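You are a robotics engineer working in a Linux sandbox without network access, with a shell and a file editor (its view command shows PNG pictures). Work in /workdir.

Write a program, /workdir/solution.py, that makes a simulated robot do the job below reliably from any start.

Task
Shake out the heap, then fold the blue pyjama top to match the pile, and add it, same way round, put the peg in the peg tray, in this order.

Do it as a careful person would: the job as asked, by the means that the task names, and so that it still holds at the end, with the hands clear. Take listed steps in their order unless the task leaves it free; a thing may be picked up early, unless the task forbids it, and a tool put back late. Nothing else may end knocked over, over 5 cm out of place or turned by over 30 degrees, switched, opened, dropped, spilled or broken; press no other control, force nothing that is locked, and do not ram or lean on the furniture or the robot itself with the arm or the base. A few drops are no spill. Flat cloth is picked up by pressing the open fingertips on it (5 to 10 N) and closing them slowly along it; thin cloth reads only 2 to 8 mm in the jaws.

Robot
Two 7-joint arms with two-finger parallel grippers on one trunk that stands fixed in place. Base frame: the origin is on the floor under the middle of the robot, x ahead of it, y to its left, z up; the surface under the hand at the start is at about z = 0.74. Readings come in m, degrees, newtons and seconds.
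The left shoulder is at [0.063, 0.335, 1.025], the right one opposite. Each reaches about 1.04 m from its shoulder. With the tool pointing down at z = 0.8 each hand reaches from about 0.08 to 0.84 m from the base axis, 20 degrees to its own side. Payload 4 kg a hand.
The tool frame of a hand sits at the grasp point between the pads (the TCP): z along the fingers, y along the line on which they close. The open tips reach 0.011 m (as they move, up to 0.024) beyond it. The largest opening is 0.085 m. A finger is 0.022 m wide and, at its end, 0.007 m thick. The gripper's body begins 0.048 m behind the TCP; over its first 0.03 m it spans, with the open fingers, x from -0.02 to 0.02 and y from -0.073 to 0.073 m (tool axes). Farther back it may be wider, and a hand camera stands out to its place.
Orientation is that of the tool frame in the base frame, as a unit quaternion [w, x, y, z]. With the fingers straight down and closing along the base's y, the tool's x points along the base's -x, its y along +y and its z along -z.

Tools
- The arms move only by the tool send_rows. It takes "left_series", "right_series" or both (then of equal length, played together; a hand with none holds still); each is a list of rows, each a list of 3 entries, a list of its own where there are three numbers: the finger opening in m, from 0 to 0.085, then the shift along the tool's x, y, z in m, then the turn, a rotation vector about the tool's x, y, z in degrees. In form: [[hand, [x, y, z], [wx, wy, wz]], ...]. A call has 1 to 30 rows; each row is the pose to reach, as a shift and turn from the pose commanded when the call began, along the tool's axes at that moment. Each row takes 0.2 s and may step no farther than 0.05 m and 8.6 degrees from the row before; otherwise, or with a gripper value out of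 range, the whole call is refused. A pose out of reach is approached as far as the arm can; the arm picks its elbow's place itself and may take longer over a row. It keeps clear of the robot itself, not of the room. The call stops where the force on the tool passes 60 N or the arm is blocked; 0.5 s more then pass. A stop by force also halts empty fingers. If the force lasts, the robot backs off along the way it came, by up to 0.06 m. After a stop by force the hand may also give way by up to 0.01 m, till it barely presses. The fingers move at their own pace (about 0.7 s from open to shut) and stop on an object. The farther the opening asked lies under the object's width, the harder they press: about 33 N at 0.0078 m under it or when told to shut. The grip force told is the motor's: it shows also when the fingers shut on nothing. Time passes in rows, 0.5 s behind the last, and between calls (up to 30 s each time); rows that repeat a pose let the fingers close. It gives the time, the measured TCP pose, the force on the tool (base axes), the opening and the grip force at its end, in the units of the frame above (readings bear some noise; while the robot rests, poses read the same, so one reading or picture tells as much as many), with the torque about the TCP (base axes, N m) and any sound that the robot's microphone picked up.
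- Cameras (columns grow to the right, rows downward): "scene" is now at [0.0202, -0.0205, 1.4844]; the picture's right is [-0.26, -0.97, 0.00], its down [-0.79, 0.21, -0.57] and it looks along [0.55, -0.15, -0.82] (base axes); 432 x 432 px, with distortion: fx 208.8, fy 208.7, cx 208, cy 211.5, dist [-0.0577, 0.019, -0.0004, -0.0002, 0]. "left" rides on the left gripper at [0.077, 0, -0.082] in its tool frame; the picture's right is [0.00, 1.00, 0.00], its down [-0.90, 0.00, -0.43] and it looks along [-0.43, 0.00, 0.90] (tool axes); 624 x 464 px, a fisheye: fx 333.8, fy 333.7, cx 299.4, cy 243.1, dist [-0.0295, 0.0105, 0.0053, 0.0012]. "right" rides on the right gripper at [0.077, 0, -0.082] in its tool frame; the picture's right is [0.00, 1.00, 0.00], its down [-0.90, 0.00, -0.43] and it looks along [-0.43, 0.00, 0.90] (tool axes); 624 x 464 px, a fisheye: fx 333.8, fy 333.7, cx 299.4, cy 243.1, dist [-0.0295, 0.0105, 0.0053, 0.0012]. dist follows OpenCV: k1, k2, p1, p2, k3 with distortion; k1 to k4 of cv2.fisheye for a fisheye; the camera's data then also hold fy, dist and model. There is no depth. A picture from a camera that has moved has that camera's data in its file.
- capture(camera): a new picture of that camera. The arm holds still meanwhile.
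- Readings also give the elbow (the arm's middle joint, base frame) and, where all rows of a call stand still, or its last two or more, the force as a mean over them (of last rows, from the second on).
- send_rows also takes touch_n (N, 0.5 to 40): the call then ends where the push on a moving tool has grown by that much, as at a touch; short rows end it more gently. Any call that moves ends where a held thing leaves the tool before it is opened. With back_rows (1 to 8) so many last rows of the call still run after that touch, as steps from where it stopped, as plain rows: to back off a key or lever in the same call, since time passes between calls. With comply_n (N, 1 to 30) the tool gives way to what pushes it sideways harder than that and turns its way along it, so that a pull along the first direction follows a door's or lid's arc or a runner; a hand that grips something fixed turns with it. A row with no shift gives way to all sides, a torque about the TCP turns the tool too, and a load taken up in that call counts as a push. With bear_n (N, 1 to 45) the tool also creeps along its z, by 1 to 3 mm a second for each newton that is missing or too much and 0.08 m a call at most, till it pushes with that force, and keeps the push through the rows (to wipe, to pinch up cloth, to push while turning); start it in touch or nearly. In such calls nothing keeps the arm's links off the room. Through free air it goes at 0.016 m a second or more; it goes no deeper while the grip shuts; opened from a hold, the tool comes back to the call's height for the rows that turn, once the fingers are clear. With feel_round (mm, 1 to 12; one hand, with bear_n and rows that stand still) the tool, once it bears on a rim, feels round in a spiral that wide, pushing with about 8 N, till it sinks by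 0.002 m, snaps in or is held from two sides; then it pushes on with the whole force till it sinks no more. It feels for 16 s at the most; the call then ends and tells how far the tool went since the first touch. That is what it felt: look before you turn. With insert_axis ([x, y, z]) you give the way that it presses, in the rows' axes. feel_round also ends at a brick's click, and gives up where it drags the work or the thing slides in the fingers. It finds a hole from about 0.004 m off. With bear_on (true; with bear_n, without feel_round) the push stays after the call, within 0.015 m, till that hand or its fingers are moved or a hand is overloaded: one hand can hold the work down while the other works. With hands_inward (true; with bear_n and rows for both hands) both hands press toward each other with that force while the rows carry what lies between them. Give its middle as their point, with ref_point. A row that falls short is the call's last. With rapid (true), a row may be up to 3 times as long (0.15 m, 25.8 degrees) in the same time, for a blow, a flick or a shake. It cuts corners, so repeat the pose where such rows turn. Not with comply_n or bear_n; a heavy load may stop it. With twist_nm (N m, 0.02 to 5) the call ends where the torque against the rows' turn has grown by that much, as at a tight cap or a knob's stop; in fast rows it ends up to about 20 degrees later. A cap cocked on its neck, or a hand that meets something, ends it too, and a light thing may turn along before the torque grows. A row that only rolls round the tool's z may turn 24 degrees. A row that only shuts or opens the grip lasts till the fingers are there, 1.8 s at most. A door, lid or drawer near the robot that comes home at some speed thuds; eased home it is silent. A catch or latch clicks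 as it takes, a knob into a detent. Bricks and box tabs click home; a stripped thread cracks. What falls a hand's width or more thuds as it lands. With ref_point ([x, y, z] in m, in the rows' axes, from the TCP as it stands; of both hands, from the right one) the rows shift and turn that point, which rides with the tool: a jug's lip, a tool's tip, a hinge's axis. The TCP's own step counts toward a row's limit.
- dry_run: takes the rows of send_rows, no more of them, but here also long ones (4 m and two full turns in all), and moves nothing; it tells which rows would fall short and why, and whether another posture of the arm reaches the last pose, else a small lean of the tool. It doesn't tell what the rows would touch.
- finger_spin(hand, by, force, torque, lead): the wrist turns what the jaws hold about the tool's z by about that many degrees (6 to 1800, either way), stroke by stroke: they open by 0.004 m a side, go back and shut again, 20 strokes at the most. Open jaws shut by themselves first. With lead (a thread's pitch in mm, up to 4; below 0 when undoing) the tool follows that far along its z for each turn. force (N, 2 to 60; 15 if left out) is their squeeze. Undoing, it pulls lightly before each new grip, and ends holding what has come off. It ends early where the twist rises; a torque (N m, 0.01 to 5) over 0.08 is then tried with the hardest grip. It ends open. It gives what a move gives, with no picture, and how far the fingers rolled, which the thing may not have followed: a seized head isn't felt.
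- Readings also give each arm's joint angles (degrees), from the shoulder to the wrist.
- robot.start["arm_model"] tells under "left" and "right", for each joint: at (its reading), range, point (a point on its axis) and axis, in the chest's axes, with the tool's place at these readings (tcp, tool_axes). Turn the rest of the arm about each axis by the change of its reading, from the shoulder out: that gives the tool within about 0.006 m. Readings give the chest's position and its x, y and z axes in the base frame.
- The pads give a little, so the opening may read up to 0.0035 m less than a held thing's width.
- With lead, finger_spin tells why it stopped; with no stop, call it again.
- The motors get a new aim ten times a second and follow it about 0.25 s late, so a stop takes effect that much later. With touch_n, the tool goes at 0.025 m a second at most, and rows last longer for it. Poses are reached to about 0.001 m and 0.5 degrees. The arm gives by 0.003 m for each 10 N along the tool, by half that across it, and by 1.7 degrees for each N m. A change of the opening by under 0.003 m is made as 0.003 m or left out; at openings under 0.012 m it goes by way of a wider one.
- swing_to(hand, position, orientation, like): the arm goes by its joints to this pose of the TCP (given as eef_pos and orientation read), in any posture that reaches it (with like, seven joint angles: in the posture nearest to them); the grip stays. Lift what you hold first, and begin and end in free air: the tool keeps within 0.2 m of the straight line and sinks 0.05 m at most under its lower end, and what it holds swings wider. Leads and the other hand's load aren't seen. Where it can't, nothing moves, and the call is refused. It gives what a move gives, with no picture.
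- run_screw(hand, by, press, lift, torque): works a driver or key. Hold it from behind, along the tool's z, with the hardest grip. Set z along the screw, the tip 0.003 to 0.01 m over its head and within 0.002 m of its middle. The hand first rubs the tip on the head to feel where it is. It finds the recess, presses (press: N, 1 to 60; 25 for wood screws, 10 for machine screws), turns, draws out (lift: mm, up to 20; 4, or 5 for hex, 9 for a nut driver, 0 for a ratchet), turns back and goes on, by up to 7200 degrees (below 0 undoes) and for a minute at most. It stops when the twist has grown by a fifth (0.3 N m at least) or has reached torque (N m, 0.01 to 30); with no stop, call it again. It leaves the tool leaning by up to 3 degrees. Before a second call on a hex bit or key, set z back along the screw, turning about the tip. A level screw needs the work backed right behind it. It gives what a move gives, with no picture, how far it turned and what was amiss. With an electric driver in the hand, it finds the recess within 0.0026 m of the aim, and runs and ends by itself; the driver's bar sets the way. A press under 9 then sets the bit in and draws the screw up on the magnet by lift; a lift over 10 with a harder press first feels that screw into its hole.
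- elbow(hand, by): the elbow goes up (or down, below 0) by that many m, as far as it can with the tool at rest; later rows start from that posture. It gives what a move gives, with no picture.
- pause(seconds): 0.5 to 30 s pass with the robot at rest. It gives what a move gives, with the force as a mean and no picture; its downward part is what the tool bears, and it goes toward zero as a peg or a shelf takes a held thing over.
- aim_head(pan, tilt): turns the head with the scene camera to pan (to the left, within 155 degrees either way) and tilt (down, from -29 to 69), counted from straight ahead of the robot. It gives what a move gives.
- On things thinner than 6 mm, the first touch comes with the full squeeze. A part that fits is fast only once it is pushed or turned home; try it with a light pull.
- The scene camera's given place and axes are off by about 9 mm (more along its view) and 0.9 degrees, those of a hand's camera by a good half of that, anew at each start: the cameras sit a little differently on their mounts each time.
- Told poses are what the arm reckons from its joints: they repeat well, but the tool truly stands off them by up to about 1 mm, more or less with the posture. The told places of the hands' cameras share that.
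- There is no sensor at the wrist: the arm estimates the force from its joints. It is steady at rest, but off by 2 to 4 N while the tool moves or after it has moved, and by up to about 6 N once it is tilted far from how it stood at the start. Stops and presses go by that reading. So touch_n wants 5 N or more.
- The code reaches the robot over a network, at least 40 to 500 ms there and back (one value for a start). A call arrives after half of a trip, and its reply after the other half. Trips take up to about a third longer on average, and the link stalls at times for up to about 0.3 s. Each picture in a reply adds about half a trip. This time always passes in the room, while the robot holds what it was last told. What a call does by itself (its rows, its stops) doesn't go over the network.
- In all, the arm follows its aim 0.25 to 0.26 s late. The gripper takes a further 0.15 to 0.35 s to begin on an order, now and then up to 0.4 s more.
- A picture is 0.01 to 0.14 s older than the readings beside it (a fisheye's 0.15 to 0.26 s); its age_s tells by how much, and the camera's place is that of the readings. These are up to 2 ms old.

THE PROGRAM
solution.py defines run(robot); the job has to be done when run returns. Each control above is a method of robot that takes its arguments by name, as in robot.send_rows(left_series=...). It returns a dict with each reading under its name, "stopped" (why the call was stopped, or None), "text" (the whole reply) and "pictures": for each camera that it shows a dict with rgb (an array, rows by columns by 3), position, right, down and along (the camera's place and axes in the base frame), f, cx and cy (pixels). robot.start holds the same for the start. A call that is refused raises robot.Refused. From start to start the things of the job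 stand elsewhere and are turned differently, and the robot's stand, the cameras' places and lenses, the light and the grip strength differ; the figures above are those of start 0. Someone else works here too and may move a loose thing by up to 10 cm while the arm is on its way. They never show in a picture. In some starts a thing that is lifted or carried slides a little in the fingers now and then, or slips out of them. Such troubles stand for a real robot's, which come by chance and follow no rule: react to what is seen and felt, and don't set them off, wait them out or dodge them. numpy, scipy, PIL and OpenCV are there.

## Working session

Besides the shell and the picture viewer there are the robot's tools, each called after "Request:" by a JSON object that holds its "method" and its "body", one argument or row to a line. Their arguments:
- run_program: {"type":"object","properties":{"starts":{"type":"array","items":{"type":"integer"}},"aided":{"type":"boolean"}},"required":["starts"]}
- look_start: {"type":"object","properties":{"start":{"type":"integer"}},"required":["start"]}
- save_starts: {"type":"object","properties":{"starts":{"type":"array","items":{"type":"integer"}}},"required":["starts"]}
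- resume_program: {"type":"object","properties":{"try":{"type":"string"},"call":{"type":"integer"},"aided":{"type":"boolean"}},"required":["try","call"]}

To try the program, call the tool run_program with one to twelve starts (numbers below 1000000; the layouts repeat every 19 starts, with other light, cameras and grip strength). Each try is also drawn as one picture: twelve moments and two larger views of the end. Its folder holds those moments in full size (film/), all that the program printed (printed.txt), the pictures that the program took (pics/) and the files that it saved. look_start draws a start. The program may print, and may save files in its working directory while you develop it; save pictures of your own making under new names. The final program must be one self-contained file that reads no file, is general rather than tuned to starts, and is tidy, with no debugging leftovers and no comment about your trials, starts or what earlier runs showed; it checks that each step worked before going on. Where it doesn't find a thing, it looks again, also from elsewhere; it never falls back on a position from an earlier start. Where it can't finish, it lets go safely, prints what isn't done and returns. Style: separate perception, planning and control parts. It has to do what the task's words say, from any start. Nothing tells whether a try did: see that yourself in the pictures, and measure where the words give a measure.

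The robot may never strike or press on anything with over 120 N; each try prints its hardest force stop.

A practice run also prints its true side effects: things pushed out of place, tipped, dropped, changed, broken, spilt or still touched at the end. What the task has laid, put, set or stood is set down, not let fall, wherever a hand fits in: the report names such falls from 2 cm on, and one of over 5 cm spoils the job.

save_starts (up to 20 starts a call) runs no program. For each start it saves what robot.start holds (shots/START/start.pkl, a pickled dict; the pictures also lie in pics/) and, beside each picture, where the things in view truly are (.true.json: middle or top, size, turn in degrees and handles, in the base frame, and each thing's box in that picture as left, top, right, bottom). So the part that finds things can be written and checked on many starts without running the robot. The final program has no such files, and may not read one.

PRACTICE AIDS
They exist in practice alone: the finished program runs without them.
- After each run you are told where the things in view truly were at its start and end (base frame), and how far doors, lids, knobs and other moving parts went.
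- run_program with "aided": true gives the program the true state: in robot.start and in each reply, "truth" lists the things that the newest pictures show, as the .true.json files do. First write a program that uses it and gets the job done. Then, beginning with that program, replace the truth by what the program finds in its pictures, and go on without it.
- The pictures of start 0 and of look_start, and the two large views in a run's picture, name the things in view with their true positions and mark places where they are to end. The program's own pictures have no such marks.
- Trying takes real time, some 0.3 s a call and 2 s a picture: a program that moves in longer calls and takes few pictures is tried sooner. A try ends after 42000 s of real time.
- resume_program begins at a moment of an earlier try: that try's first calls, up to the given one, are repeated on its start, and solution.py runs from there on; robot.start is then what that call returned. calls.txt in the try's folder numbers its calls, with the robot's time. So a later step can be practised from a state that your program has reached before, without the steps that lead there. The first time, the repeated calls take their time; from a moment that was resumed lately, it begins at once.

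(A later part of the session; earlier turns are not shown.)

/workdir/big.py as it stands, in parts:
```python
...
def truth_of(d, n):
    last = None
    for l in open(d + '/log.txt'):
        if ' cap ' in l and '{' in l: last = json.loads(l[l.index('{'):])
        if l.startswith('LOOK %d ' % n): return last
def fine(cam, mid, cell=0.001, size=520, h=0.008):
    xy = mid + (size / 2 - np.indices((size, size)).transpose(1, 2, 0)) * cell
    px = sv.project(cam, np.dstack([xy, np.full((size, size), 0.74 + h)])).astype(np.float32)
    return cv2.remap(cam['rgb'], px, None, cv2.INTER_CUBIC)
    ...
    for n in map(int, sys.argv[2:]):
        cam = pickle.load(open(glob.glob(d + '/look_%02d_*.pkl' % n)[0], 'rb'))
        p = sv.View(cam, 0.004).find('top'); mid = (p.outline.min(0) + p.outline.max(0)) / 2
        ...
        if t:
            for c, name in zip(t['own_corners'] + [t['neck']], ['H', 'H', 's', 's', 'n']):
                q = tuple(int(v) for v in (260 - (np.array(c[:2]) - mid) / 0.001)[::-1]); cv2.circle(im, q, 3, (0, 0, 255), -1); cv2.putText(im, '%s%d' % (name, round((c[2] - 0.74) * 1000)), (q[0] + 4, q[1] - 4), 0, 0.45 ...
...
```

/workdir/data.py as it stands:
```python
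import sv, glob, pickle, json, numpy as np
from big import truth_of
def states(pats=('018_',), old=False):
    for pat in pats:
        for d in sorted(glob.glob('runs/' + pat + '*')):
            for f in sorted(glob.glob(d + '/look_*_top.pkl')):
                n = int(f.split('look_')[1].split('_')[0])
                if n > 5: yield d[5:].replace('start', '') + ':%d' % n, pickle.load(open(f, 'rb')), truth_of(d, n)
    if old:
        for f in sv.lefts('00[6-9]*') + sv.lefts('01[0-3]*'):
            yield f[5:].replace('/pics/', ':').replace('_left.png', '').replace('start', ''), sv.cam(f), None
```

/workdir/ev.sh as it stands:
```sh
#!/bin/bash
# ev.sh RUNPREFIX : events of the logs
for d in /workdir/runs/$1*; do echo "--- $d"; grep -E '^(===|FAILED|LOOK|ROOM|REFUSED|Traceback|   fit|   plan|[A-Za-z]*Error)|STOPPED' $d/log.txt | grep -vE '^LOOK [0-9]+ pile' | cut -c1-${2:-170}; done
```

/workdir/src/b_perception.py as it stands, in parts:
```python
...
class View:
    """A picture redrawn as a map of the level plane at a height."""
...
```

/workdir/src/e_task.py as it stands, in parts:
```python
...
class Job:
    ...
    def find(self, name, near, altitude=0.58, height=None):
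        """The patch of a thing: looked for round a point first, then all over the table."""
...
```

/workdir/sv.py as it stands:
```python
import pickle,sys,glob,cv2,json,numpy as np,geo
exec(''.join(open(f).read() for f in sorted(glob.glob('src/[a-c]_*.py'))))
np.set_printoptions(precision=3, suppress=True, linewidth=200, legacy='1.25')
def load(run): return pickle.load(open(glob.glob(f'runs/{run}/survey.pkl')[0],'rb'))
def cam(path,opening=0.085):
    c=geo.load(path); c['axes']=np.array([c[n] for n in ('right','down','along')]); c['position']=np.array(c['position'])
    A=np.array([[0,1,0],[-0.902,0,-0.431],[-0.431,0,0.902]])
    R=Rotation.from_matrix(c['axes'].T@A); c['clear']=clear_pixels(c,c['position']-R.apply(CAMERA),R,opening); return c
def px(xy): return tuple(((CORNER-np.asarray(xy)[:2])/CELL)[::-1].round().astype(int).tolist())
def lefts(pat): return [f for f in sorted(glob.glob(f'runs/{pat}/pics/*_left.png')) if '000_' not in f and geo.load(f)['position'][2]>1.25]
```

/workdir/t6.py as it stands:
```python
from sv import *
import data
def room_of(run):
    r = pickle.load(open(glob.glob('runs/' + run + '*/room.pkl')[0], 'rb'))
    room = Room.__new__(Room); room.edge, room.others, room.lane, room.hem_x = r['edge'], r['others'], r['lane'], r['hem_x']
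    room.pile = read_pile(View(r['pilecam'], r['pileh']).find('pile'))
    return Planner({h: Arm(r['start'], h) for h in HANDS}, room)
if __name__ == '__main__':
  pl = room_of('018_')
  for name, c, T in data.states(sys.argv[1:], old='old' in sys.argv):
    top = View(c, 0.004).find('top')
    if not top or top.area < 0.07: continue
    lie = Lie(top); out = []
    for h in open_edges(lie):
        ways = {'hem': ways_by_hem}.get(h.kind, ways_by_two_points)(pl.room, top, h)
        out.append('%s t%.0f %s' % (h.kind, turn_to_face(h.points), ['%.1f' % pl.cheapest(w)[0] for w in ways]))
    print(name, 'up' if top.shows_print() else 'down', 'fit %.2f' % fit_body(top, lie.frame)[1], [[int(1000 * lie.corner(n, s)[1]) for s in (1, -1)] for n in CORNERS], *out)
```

```bash
cd /workdir && ./ev.sh 019 130 | grep -v -e plan -e STOPPED && python3 looks.py 019_start4 019_start5 && cp view/a.png view/b.png && python3 looks.py 019_start1 5 40
```

```text
--- /workdir/runs/019_start1
=== survey (after call 0, t=0)
LOOK 3 top mid [0.453 0.058] area 0.0288 whole True rect [0.241 0.163] 130.9 print False
LOOK 4 top mid [0.454 0.065] area 0.0287 whole True rect [0.241 0.162] 129.6 print False
ROOM edge 0.191 lane 0.060 hem_x 0.700 pile [ 0.358 -0.291] -1.2 [0.223 0.185] 0.049 err {'left': array([-0.   ,  0.006,  0.003, -
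LOOK 5 top mid [0.455 0.066] area 0.0286 whole True rect [0.24  0.162] 130.2 print False
=== tip (after call 28, t=85)
LOOK 6 top mid [0.454 0.052] area 0.0595 whole True rect [0.409 0.2  ] 173.5 print False
   fit [ 0.564 -0.071] 129.7 fit 0.00
=== ends (after call 40, t=124)
#47 rows14 touch_n 55s t=151.7 | L p[0.486,0.275,1.264] f[0.7,-3.0,-0.6] w0.0040 q[13,11,14,55,-9,104,28] | R p[0.486,-0.156,1.262
LOOK 7 top mid [0.373 0.053] area 0.0750 whole True rect [0.374 0.279] 99.2 print False
   fit [0.209 0.06 ] -3.9 fit 0.00
=== shoulders (after call 55, t=173)
#62 rows9 touch_n 31s t=201.1 | L p[0.486,0.202,1.262] f[0.4,-3.4,0.5] w0.0033 q[25,15,14,50,-5,106,-103] | R p[0.483,-0.087,1.265
LOOK 8 top mid [0.442 0.057] area 0.1140 whole True rect [0.368 0.362] 91.4 print True
   fit [0.64  0.064] -176.9 fit 0.00
=== side (after call 70, t=229)
FAILED: swing_to was refused: it found no way there; nothing moved
REFUSED swing_to right [0.5929892676153352, 0.1906948983517382, 0.9438736334249775] swing_to was refused: it found no way there; n
#77 rows9 touch_n 66s t=260.4 | L p[0.488,0.237,1.263] f[-0.9,-2.0,-0.9] w0.0036 q[4,16,-14,49,4,107,75] | R p[0.484,-0.112,1.26] 
LOOK 9 top mid [0.437 0.026] area 0.1351 whole True rect [0.436 0.414] 88.8 print False
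   fit [ 0.415 -0.193] 86.6 fit 0.06
=== shoulders (after call 85, t=290)
#92 rows9 touch_n 19s t=317.9 | L p[0.487,0.203,1.264] f[0.8,-2.0,-0.5] w0.0033 q[6,14,-13,51,0,103,12] | R p[0.483,-0.085,1.264] 
LOOK 10 top mid [0.439 0.052] area 0.1394 whole True rect [0.455 0.428] 90.0 print False
   fit [0.658 0.041] 177.5 fit 0.50
=== hem (after call 100, t=340)
LOOK 11 top mid [0.518 0.069] area 0.1342 whole True rect [0.426 0.387] 179.0 print False
   fit [0.732 0.062] 177.8 fit 0.69
=== fold (after call 114, t=376)
LOOK 12 top mid [0.52 0.1 ] area 0.1057 whole True rect [0.441 0.289] 177.6 print False
   fit [0.736 0.057] 179.1 fit 0.75
LOOK 13 top mid [0.524 0.072] area 0.0771 whole True rect [0.445 0.192] 177.7 print False
LOOK 14 top mid [0.399 0.081] area 0.0383 whole True rect [0.227 0.187] 177.2 print False
=== add_to_pile (after call 154, t=527)
LOOK 16 top mid [ 0.355 -0.29 ] area 0.0375 whole True rect [0.216 0.194] 179.5 print True
LOOK 17 tray mid [ 0.714 -0.578] area 0.0124 whole True rect [0.13  0.098] 166.0 print 
LOOK 18 peg mid [ 0.372 -0.548] area 0.0005 whole True rect [0.038 0.015] 26.6 print 
=== move_peg (after call 182, t=621)
LOOK 19 tray mid [ 0.714 -0.578] area 0.0124 whole True rect [0.13  0.097] 166.0 print 
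LOOK 20 peg mid [ 0.698 -0.576] area 0.0010 whole True rect [0.073 0.02 ] 164.6 print 
=== let_go (after call 198, t=650)
--- /workdir/runs/019_start4
=== survey (after call 0, t=0)
LOOK 3 top mid [0.443 0.014] area 0.0289 whole True rect [0.243 0.164] 131.2 print False
LOOK 4 top mid [0.454 0.016] area 0.0286 whole True rect [0.24  0.162] 130.0 print False
ROOM edge 0.192 lane -0.010 hem_x 0.700 pile [ 0.366 -0.338] -3.7 [0.223 0.184] 0.048 err {'left': array([-0.001,  0.   ,  0.006, 
LOOK 5 top mid [0.455 0.016] area 0.0284 whole True rect [0.24  0.162] 130.2 print False
=== tip (after call 28, t=89)
LOOK 6 top mid [ 0.446 -0.018] area 0.0559 whole True rect [0.391 0.187] 168.6 print False
   fit [0.281 0.061] -28.9 fit 0.00
=== ends (after call 40, t=130)
#47 rows15 touch_n 60s t=162.1 | L p[0.488,0.213,1.263] f[-0.5,-3.8,-0.7] w0.0035 q[13,15,-3,49,0,106,75] | R p[0.489,-0.233,1.263
LOOK 7 top mid [0.385 0.054] area 0.0992 whole True rect [0.439 0.32 ] 100.3 print True
   fit [ 0.209 -0.065] 33.3 fit 0.00
=== shoulders (after call 57, t=187)
#64 rows9 touch_n 62s t=216.9 | L p[0.488,0.135,1.262] f[0.9,-4.3,-1.7] w0.0035 q[18,16,-11,48,4,102,63] | R p[0.486,-0.156,1.261]
LOOK 8 top mid [0.449 0.003] area 0.1167 whole True rect [0.393 0.371] 87.4 print False
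   fit [ 0.655 -0.017] 175.8 fit 0.00
=== side (after call 72, t=247)
FAILED: swing_to was refused: it found no way there; nothing moved
REFUSED swing_to right [0.6206528149265772, 0.10562423119041253, 0.9439869500718382] swing_to was refused: it found no way there; 
FAILED: the right hand lost its hold
=== let_go (after call 78, t=284)
LOOK 9 top mid [ 0.434 -0.039] area 0.0376 whole True rect [0.307 0.184] 180.0 print False
   fit [ 0.279 -0.082] 17.5 fit 0.00
=== tip (after call 87, t=310)
LOOK 10 top mid [0.463 0.004] area 0.0464 whole True rect [0.375 0.173] 170.2 print False
   fit [ 0.313 -0.088] 30.1 fit 0.00
=== ends (after call 99, t=346)
#106 rows16 touch_n 45s t=377.0 | L p[0.487,0.21,1.262] f[1.6,-4.0,-2.4] w0.0051 q[24,14,14,50,-5,105,77] | R p[0.487,-0.229,1.265
LOOK 11 top mid [0.323 0.142] area 0.0462 whole True rect [0.419 0.188] 83.5 print False
   fit [ 0.203 -0.026] 46.5 fit 0.00
=== tip (after call 116, t=402)
LOOK 12 top mid [ 0.492 -0.013] area 0.0451 whole True rect [0.43 0.16] 171.4 print False
   fit [ 0.661 -0.015] 181.5 fit 0.00
=== ends (after call 128, t=437)
#135 rows12 touch_n 36s t=462.9 | L p[0.488,0.224,1.264] f[0.8,-3.4,-0.7] w0.0051 q[13,14,0,50,0,106,76] | R p[0.488,-0.243,1.264]
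LOOK 13 top mid [0.382 0.118] area 0.0781 whole True rect [0.357 0.314] 150.9 print False
   fit [0.446 0.274] -111.6 fit 0.00
=== hem (after call 145, t=488)
FAILED: the top never lay flat
=== let_go (after call 155, t=531)
--- /workdir/runs/019_start5
=== survey (after call 0, t=0)
LOOK 3 top mid [0.496 0.197] area 0.0299 whole True rect [0.247 0.167] 131.1 print False
LOOK 4 top mid [0.498 0.203] area 0.0289 whole True rect [0.242 0.162] 129.2 print False
ROOM edge 0.242 lane 0.210 hem_x 0.700 pile [ 0.457 -0.168] 25.0 [0.224 0.185] 0.050 err {'left': array([ 0.001,  0.006,  0.014,  
LOOK 5 top mid [0.496 0.204] area 0.0287 whole True rect [0.241 0.162] 128.5 print False
=== tip (after call 30, t=75)
LOOK 6 top mid [0.515 0.209] area 0.0530 whole True rect [0.393 0.199] 18.0 print False
   fit [0.395 0.088] 43.9 fit 0.00
=== ends (after call 42, t=108)
#49 rows15 touch_n 67s t=144.4 | L p[0.535,0.442,1.263] f[0.2,-2.2,0.5] w0.0023 q[-18,15,-7,52,2,96,-78] | R p[0.531,-0.029,1.261]
LOOK 7 top mid [0.44 0.15] area 0.0910 whole True rect [0.389 0.373] 78.9 print False
   fit [0.299 0.05 ] 33.1 fit 0.00
=== side (after call 59, t=172)
#66 rows9 touch_n 24s t=213.5 | L p[0.536,0.388,1.262] f[1.2,-1.6,0.2] w0.0023 q[-22,17,-26,49,10,100,-89] | R p[0.53,0.025,1.265]
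LOOK 8 top mid [0.501 0.158] area 0.1289 whole True rect [0.474 0.416] 176.5 print False
   fit [ 0.469 -0.058] 83.1 fit 0.00
=== shoulders (after call 78, t=246)
#85 rows9 touch_n 24s t=280.5 | L p[0.537,0.348,1.261] f[1.7,-3.5,0.1] w0.0032 q[-5,16,-3,50,1,100,-88] | R p[0.533,0.06,1.263] f[
LOOK 9 top mid [0.49  0.227] area 0.1276 whole True rect [0.427 0.423] 89.0 print False
   fit [0.712 0.218] 180.0 fit 0.12
=== side (after call 95, t=315)
#102 rows9 touch_n 23s t=351.3 | L p[0.536,0.375,1.264] f[0.0,-2.7,-0.5] w0.0020 q[6,15,5,52,13,99,-90] | R p[0.532,0.031,1.262] f
LOOK 10 top mid [0.494 0.247] area 0.1174 whole True rect [0.422 0.377] 14.6 print False
   fit [0.455 0.437] -77.3 fit 0.00
=== hem (after call 112, t=381)
FAILED: swing_to was refused: it found no way there; nothing moved
REFUSED swing_to left [0.3349052287581706, 0.36688562091503346, 0.9390000000000001] swing_to was refused: it found no way there; n
FAILED: the left hand lost its hold
=== let_go (after call 119, t=410)
LOOK 11 top mid [0.501 0.244] area 0.1162 whole True rect [0.423 0.367] 11.9 print False
   fit [0.478 0.439] -81.7 fit 0.00
FAILED: the arms cannot reach there
=== side (after call 124, t=428)
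LOOK 12 top mid [0.483 0.253] area 0.1180 whole True rect [0.406 0.387] 4.8 print False
   fit [0.455 0.453] -80.9 fit 0.00
=== hem (after call 141, t=496)
FAILED: the left hand lost its hold
=== let_go (after call 147, t=520)
LOOK 13 top mid [0.483 0.252] area 0.1171 whole True rect [0.409 0.382] 8.2 print False
   fit [0.455 0.448] -80.3 fit 0.00
=== hem (after call 154, t=538)
FAILED: the left hand lost its hold
=== let_go (after call 160, t=560)
FAILED: the top never lay flat
=== let_go (after call 161, t=562)
20 (2000, 2120, 3)
16 (1600, 2120, 3)
```

View /workdir/view/a.png

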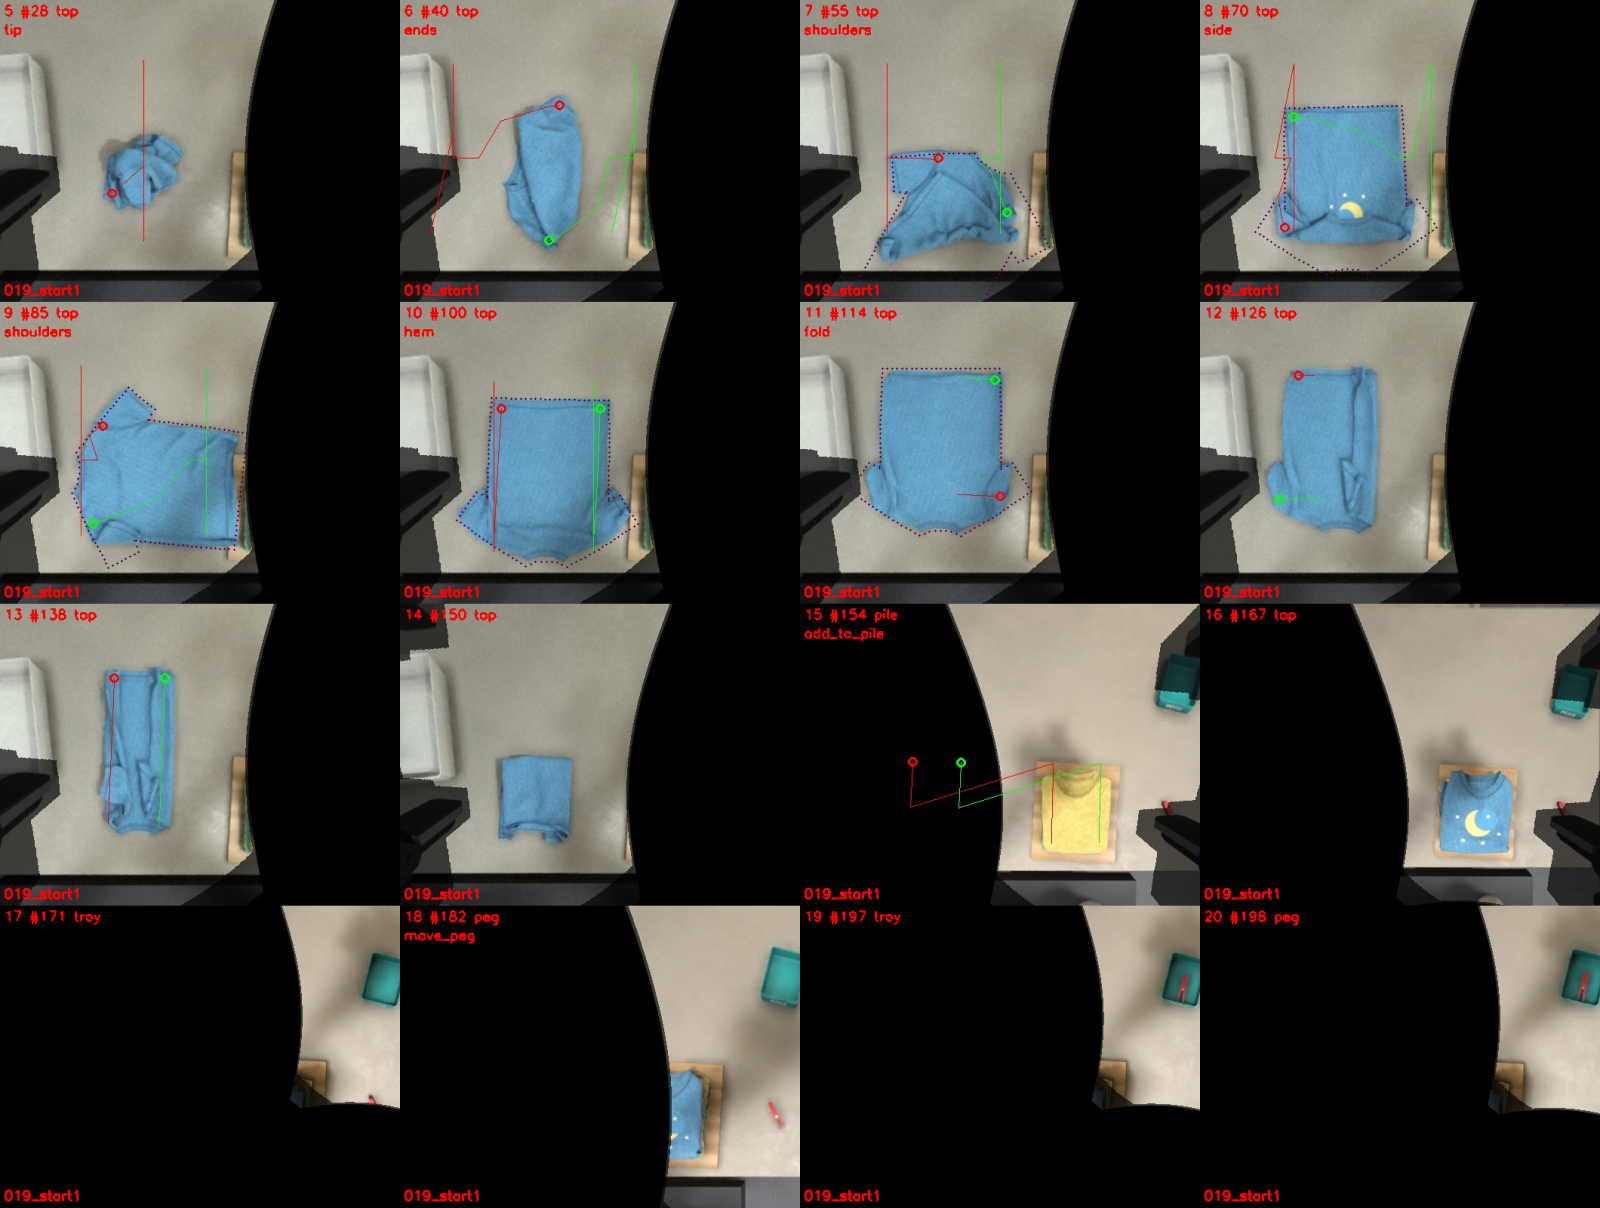

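View /workdir/view/b.png

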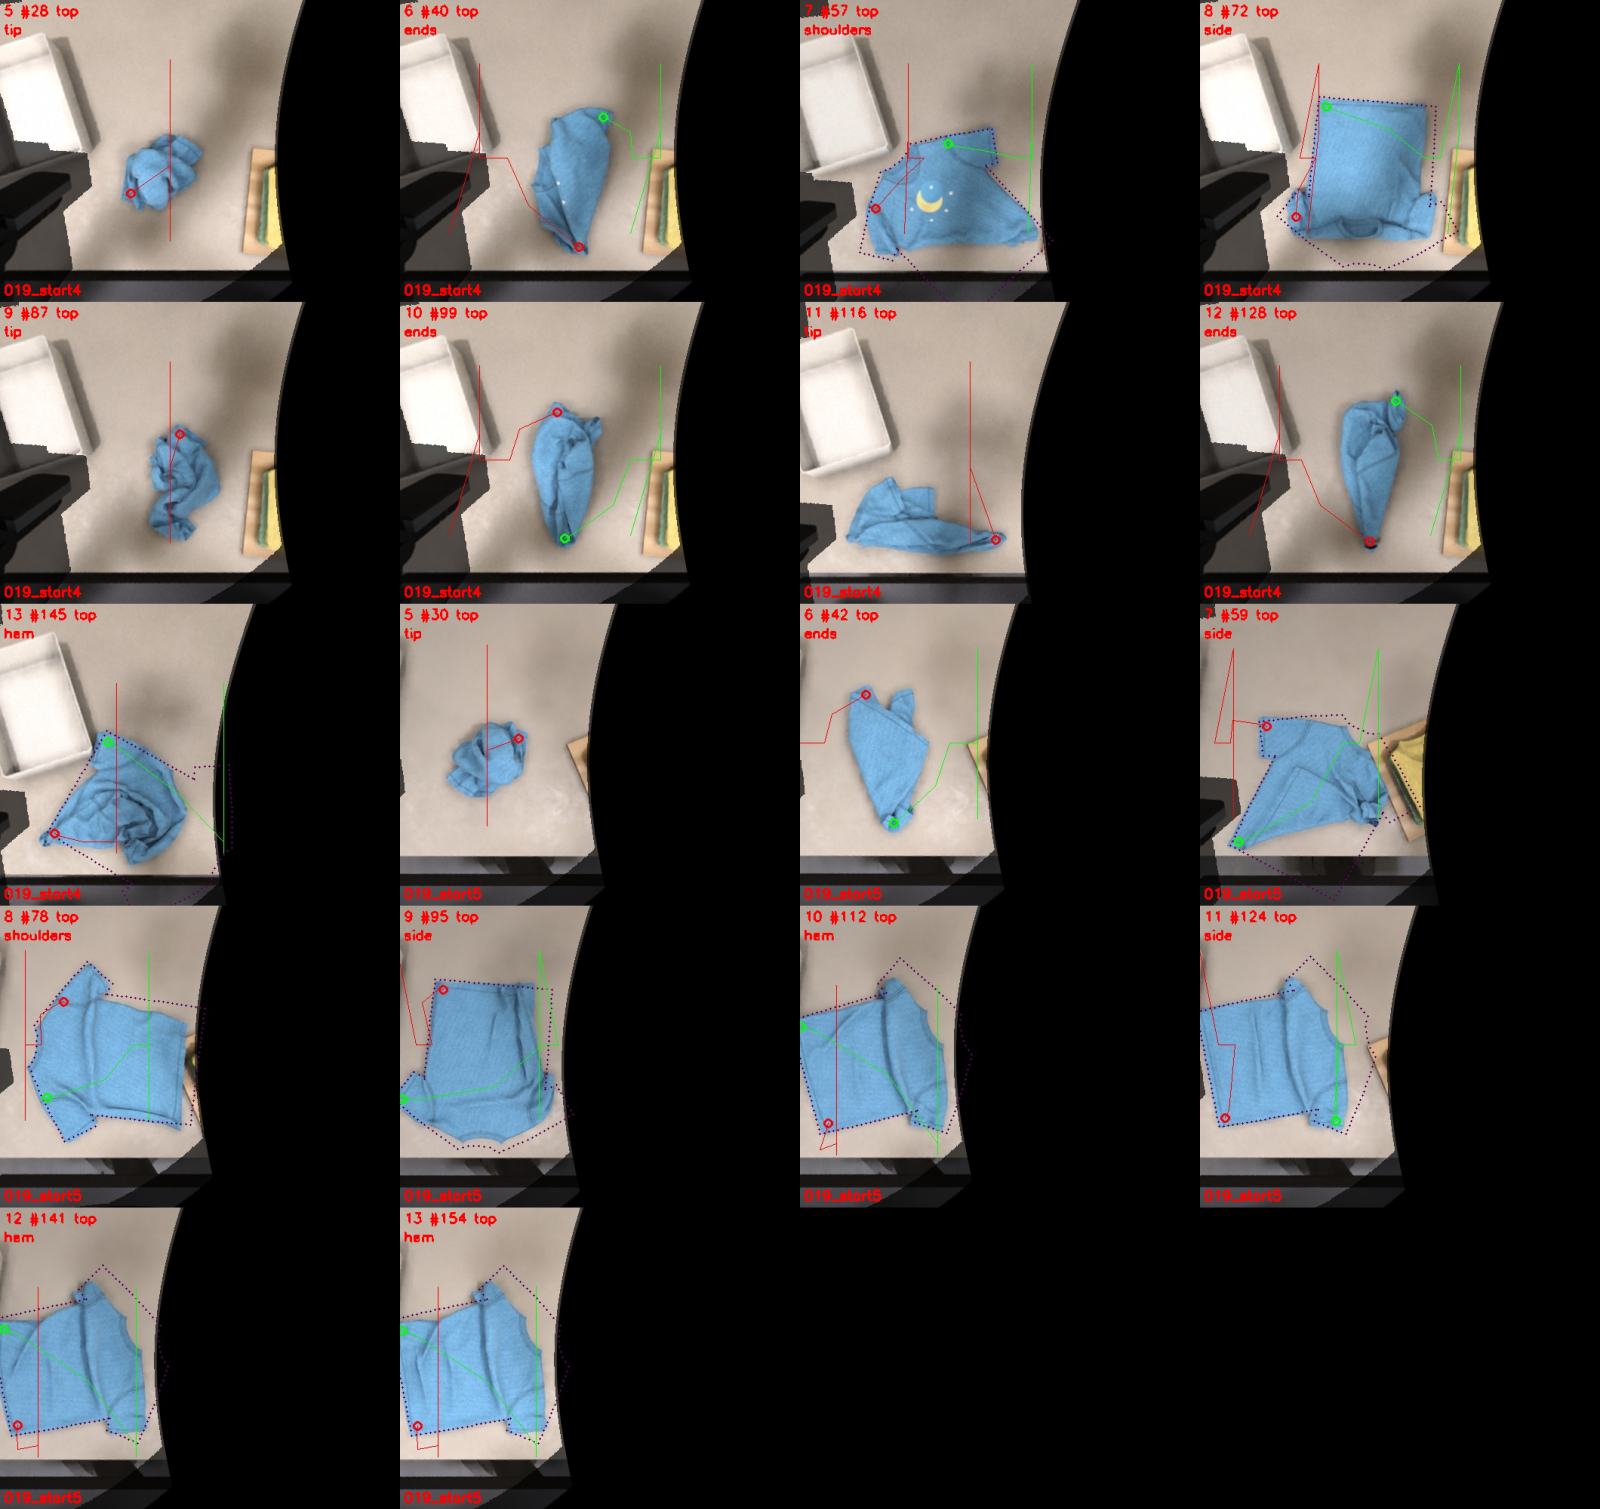

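```bash
cd /workdir && python3 t6.py 019_; awk '/^=== hem \(after call 112/,/^=== side \(after call 124/' runs/019_start5/log.txt | grep -v ' cap ' | cut -c1-420 | head -16; echo; awk '/^=== hem \(after call 141/,/^=== let_go/' runs/019_start5/log.txt | cut -c1-420 | tail -5; echo;  awk '/^=== side \(after call 72/,/^=== let_go/' runs/019_start4/log.txt | cut -c1-420 | tail -5;  awk '/^=== side \(after call 124/,/^LOOK 12/' runs/019_start5/log.txt | grep -E 'rows|route'| cut -c1-220
```

```text
019_1:7 down fit 0.00 [[83, 251], [4, 87], [6, 41]] shoulders t-141 ['0.0']
019_1:8 up fit 0.00 [[13, 5], [65, 57], [40, 48]] side t94 ['0.2', '0.2'] side t82 ['0.1', '0.2'] hem t-1 ['0.3'] shoulders t-180 ['0.1']
019_1:9 down fit 0.06 [[13, 28], [64, 3], [1, 4]] shoulders t96 ['0.2'] side t-156 ['0.1'] side t-179 ['0.1']
019_1:10 down fit 0.50 [[2, 10], [31, 10], [15, 3]] hem t0 ['0.3'] shoulders t-1 ['0.1'] side t106 ['0.3', '0.2'] side t81 ['0.1', '0.2']
019_1:11 down fit 0.69 [[9, 23], [59, 49], [0, 4]] hem t-1 ['0.3'] shoulders t1 ['0.0'] side t85 ['0.2', '0.2'] side t101 ['0.3', '0.4']
019_1:12 down fit 0.00 [[75, 17], [162, 39], [66, 1]] side t101 ['0.3', '0.4'] shoulders t-0 ['0.0']
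019_1:13 down fit 0.00 [[5, 135], [83, 206], [12, 119]]
019_4:7 up fit 0.00 [[205, 43], [42, 1], [3, 1]] shoulders t-42 ['0.0']
019_4:8 down fit 0.00 [[31, 6], [70, 30], [42, 22]] side t105 ['0.3', '0.2'] shoulders t1 ['0.1']
019_4:13 down fit 0.00 [[5, 2], [151, 152], [124, 141]] hem t-59 ['0.7']
019_5:7 down fit 0.00 [[3, 199], [0, 88], [9, 54]] side t-77 ['0.5', '0.8'] shoulders t-144 ['0.0']
019_5:8 down fit 0.00 [[25, 64], [4, 8], [7, 5]] shoulders t99 ['0.8'] side t172 ['0.1']
019_5:9 down fit 0.12 [[48, 10], [61, 3], [24, 10]] shoulders t3 ['0.0'] side t111 ['4.8', '5.3']
019_5:10 down fit 0.00 [[6, 8], [56, 18], [64, 42]] hem t-106 ['9.7'] side t-1 ['0.1'] side t-23 ['0.4'] shoulders t-108 ['0.2']
019_5:11 down fit 0.00 [[3, 3], [71, 17], [74, 45]] hem t-102 ['13.6'] side t2 ['0.1'] shoulders t-104 ['0.2']
019_5:12 down fit 0.00 [[19, 3], [53, 32], [58, 29]] hem t-98 ['7.5'] side t-2 ['0.1'] side t-22 ['0.3'] shoulders t-104 ['0.2']
019_5:13 down fit 0.00 [[16, 1], [55, 34], [59, 32]] hem t-99 ['8.1'] side t-2 ['0.1'] side t-23 ['0.3'] shoulders t-104 ['0.2']
=== hem (after call 112, t=381)
   route left [[0.335, 0.367, 0.745], [0.312, 0.372, 0.93], [0.263, 0.387, 1.12], [0.28, 0.344, 1.24], [0.25, 0.344, 1.18], [0.43, 0.344, 1.05], [0.7, 0.344, 0.752]] tilts [0, 0, 0, 0, 0, 0, 0, 0, 2]
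   route right [[0.589, 0.438, 0.751], [0.575, 0.395, 0.937], [0.461, 0.206, 1.122], [0.28, 0.076, 1.241], [0.25, 0.076, 1.18], [0.43, 0.076, 1.05], [0.7, 0.076, 0.752]] tilts [56, 36, 44, 23, 12, 0, 0, 18, 23]
#113 rows1 3s t=384.4 | L p[0.54,0.376,1.23] f[1.2,0.1,-0.5] w0.0304 q[-28,13,-17,63,-11,88,102] | R p[0.437,-0.46,1.147] f[-0.4,-0.6,-1.0] w0.0292 q[-40,9,-12,80,-13,88,120]
#114 swing_to 6s t=392.4 | L p[0.54,0.376,1.23] f[1.5,0.4,-1.4] w0.0304 q[-28,13,-17,63,-11,88,102] | R p[0.575,0.423,0.937] f[-0.2,-1.1,-1.8] w0.0292 q[63,61,13,52,3,12,-21]
FAILED: swing_to was refused: it found no way there; nothing moved
REFUSED swing_to left [0.3349052287581706, 0.36688562091503346, 0.9390000000000001] swing_to was refused: it found no way there; nothing moved
#115 swing_to 6s t=400.2 | L p[0.335,0.367,0.939] f[0.9,0.2,1.2] w0.0304 q[-11,4,-4,124,0,52,-38] | R p[0.575,0.423,0.938] f[-0.8,-0.6,-1.7] w0.0292 q[63,61,13,52,3,12,-21]
#116 swing_to 1s t=401.0 | L p[0.335,0.367,0.939] f[1.1,0.4,1.1] w0.0304 q[-11,4,-4,124,0,52,-38] | R p[0.575,0.423,0.938] f[-0.8,-0.6,-1.7] w0.0292 q[63,61,13,52,3,12,-21]
#117 rows6 6s t=403.3 | L p[0.335,0.367,0.769] f[0.2,0.4,1.1] w0.0304 q[-8,31,0,138,0,12,-38] | R p[0.579,0.427,0.775] f[-2.3,1.1,0.1] w0.0292 q[58,89,10,2,-1,53,-16] | right hand out of reach,approached as far as the arm can: row 6 (row 6: joint 4 at its end (1 is at the shoulder); short by 0.005 m and 1.0 degrees)
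#118 rows4 bear_n 17s t=405.4 | L p[0.335,0.367,0.767] f[0.2,1.2,1.1] w0.0304 q[-8,31,0,138,0,11,-38] | R p[0.579,0.428,0.771] f[-0.9,0.6,-1.6] w0.0292 q[58,90,9,2,-1,52,-15] | right hand out of reach,approached as far as the arm can: row 2 (row 2: joint 4 at its end (1 is at the shoulder); short by 0.0 m and 0.0 degrees)
#119 rows19 11s t=410.1 | L p[0.279,0.345,1.266] f[0.5,0.3,-1.2] w0.0000 q[4,-9,6,74,1,115,62] | R p[0.28,0.069,1.266] f[0.1,0.5,-0.5] w0.0000 q[75,15,24,50,-8,104,-116]
FAILED: the left hand lost its hold
=== let_go (after call 119, t=410)
#120 rows1 1s t=411.6 | L p[0.279,0.345,1.266] f[0.8,0.2,-0.9] w0.0400 q[4,-9,6,74,1,115,62] | R p[0.28,0.069,1.266] f[-0.3,0.4,0.4] w0.0400 q[75,15,24,50,-8,105,-116]
#121 swing_to 10s t=424.1 | L p[0.279,0.345,1.266] f[1.6,-0.1,-0.8] w0.0400 q[4,-9,6,74,1,115,62] | R p[0.437,-0.46,1.146] f[-0.8,0.1,-0.3] w0.0400 q[-43,9,-16,80,-12,87,119]

#145 rows6 4s t=513.0 | L p[0.337,0.394,0.771] f[0.4,-0.6,0.5] w0.0301 q[-20,36,-17,126,29,33,0] | R p[0.583,0.418,0.772] f[-1.2,0.1,-0.1] w0.0292 q[51,88,-6,5,-6,52,21]
#146 rows4 bear_n 20s t=515.1 | L p[0.336,0.394,0.768] f[1.1,0.1,2.9] w0.0301 q[-19,37,-17,126,30,33,-1] | R p[0.583,0.419,0.767] f[-0.4,0.3,0.9] w0.0292 q[52,90,-5,3,-6,53,20] | right hand out of reach,approached as far as the arm can: row 2 (row 2: joint 4 at its end (1 is at the shoulder); short by 0.0 m and 0.0 degrees)
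#147 rows18 11s t=519.8 | L p[0.278,0.334,1.267] f[-0.5,0.4,-0.8] w0.0000 q[-22,-14,-23,77,6,110,122] | R p[0.275,0.072,1.261] f[-0.3,-0.5,-0.7] w0.0000 q[77,14,24,52,-7,102,-87]
FAILED: the left hand lost its hold
=== let_go (after call 147, t=520)

#76 rows6 5s t=268.7 | L p[0.337,0.186,0.772] f[1.6,0.2,-0.5] w0.0326 q[27,32,-1,132,0,17,-12] | R p[0.624,0.108,0.775] f[-0.3,-1.8,2.2] w0.0317 q[44,66,6,46,5,61,-60]
#77 rows4 bear_n 144s t=279.9 | L p[0.337,0.185,0.766] f[0.0,0.3,7.1] w0.0064 q[27,33,-1,132,0,15,-12] | R p[0.628,0.108,0.767] f[-0.4,-0.9,7.2] w0.0013 q[44,67,6,46,5,61,-60]
#78 rows16 47s t=283.9 | L p[0.486,0.138,1.263] f[0.2,-1.0,-1.3] w0.0038 q[18,14,-10,51,3,100,64] | R p[0.485,-0.153,1.26] f[1.6,0.4,1.0] w0.0003 q[47,14,25,53,5,100,-114]
FAILED: the right hand lost its hold
=== let_go (after call 78, t=284)
   route left [[0.348, 0.373, 0.748], [0.368, 0.364, 0.93], [0.455, 0.357, 1.12], [0.542, 0.349, 1.24], [0.542, 0.391, 1.24], [0.792, 0.441, 1.131], [0.612, 0.441, 0.97], [0.342, 0.441, 0.753]] tilts [0, 0, 0, 0, 15, 14,
   route right [[0.339, 0.081, 0.748], [0.36, 0.086, 0.93], [0.451, 0.079, 1.121], [0.542, 0.071, 1.244], [0.542, 0.029, 1.243], [0.792, 0.079, 1.134], [0.612, 0.079, 0.972], [0.342, 0.079, 0.753]] tilts [0, 0, 0, 8, 32,
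#125 rows1 2s t=431.3 | L p[0.513,0.29,1.231] f[0.4,0.0,-0.6] w0.0331 q[-14,6,-12,71,-11,84,93] | R p[0.437,-0.46,1.146] f[-0.7,-1.1,-0.5] w0.0328 q[-43,9,-16,80,-12,87,119]
#128 rows6 6s t=450.4 | L p[0.348,0.374,0.773] f[0.5,1.3,-0.5] w0.0331 q[-10,31,-1,135,3,14,98] | R p[0.338,0.08,0.773] f[0.2,0.4,0.2] w0.0328 q[56,45,1,96,-1,40,-147]
#129 rows4 bear_n 88s t=457.8 | L p[0.349,0.374,0.766] f[1.7,1.5,7.3] w0.0020 q[-9,32,-1,136,4,12,97] | R p[0.339,0.081,0.766] f[-1.8,0.2,8.5] w0.0023 q[56,45,1,96,-1,39,-147]
#130 rows14 38s t=461.2 | L p[0.535,0.347,1.263] f[-0.3,0.5,-1.1] w0.0020 q[-6,16,-5,50,2,100,91] | R p[0.532,0.062,1.261] f[0.0,-0.7,-1.2] w0.0023 q[42,21,4,50,-2,76,-128]
#131 rows9 touch_n 19s t=463.6 | L p[0.535,0.388,1.264] f[0.1,-2.6,-0.1] w0.0020 q[-10,16,-4,50,2,99,96] | R p[0.532,0.022,1.264] f[-0.6,2.6,-0.6] w0.0023 q[39,19,5,50,-3,80,-125]
#132 rows8 rapid 32s t=466.8 | L p[0.535,0.388,1.264] f[0.6,-2.2,-0.1] w0.0020 q[-10,16,-5,49,2,100,96] | R p[0.532,0.022,1.265] f[-2.2,2.7,-0.5] w0.0023 q[39,19,5,50,-3,80,-125]
#133 rows21 55s t=471.6 | L p[0.341,0.441,0.777] f[-0.7,-1.6,-0.1] w0.0020 q[-23,30,-2,134,5,16,107] | R p[0.341,0.08,0.778] f[1.5,2.1,0.4] w0.0023 q[57,44,3,96,-4,40,-143]
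#134 rows1 14s t=473.0 | L p[0.343,0.443,0.777] f[-0.6,0.3,-0.2] w0.0320 q[-23,30,-2,133,4,16,108] | R p[0.341,0.08,0.778] f[0.8,1.1,0.3] w0.0324 q[57,44,3,96,-4,40,-143]
#135 rows5 7s t=475.3 | L p[0.342,0.442,0.947] f[0.7,1.3,-0.3] w0.0320 q[-27,7,-6,120,1,54,111] | R p[0.341,0.08,0.947] f[1.4,0.5,0.6] w0.0324 q[58,30,5,85,-3,65,-143]
#138 rows1 1s t=494.5 | L p[0.512,0.29,1.23] f[-0.5,0.7,-0.1] w0.0851 q[-15,7,-14,70,-10,84,93] | R p[0.436,-0.46,1.147] f[0.2,0.8,-0.7] w0.0324 q[-40,9,-12,80,-13,88,120]
```

```bash
cd /workdir && cat > big2.py <<'EOF'
"""big2.py RUN:n[:h] ...: enlarged looks -> view/a.png"""
import sys, glob, cv2, numpy as np, pickle, sv
from big import fine, truth_of
ims = []
for a in sys.argv[1:]:
    run, n, *h = a.split(':'); n = int(n); h = float(h[0]) if h else 0.006
    d = glob.glob('runs/' + run)[0]
    cam = pickle.load(open(glob.glob(d + '/look_%02d_*.pkl' % n)[0], 'rb'))
    p = sv.View(cam, h).find('top'); mid = (p.outline.min(0) + p.outline.max(0)) / 2
    cell = 0.001 if p.area > 0.045 else 0.0006
    im = np.ascontiguousarray(fine(cam, mid, cell, h=h)[..., ::-1]); im = np.clip((im.astype(float) - 40) * 1.35, 0, 255).astype(np.uint8)
    t = truth_of(d, n)
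    if t:
        for c, name in zip(t['own_corners'] + [t['neck']], ['H', 'H', 's', 's', 'n']):
            q = tuple(int(v) for v in (260 - (np.array(c[:2]) - mid) / cell)[::-1]); cv2.circle(im, q, 3, (0, 0, 255), -1); cv2.putText(im, '%s%d' % (name, round((c[2] - 0.74) * 1000)), (q[0] + 4, q[1] - 4), 0, 0.45, (0, 0, 200), 1)
    cv2.putText(im, a, (5, 20), 0, 0.7, (0, 0, 255), 2); ims.append(im)
while len(ims) % 3 and len(ims) > 3: ims.append(ims[0] * 0)
cv2.imwrite('view/a.png', np.vstack([np.hstack(ims[i:i + 3]) for i in range(0, len(ims), 3)]))
EOF
python3 big2.py 019_start4:8 019_start5:9 019_start1:10 019_start1:13 019_start1:14:0.015 019_start1:16:0.064
```

```text
(no output)
```

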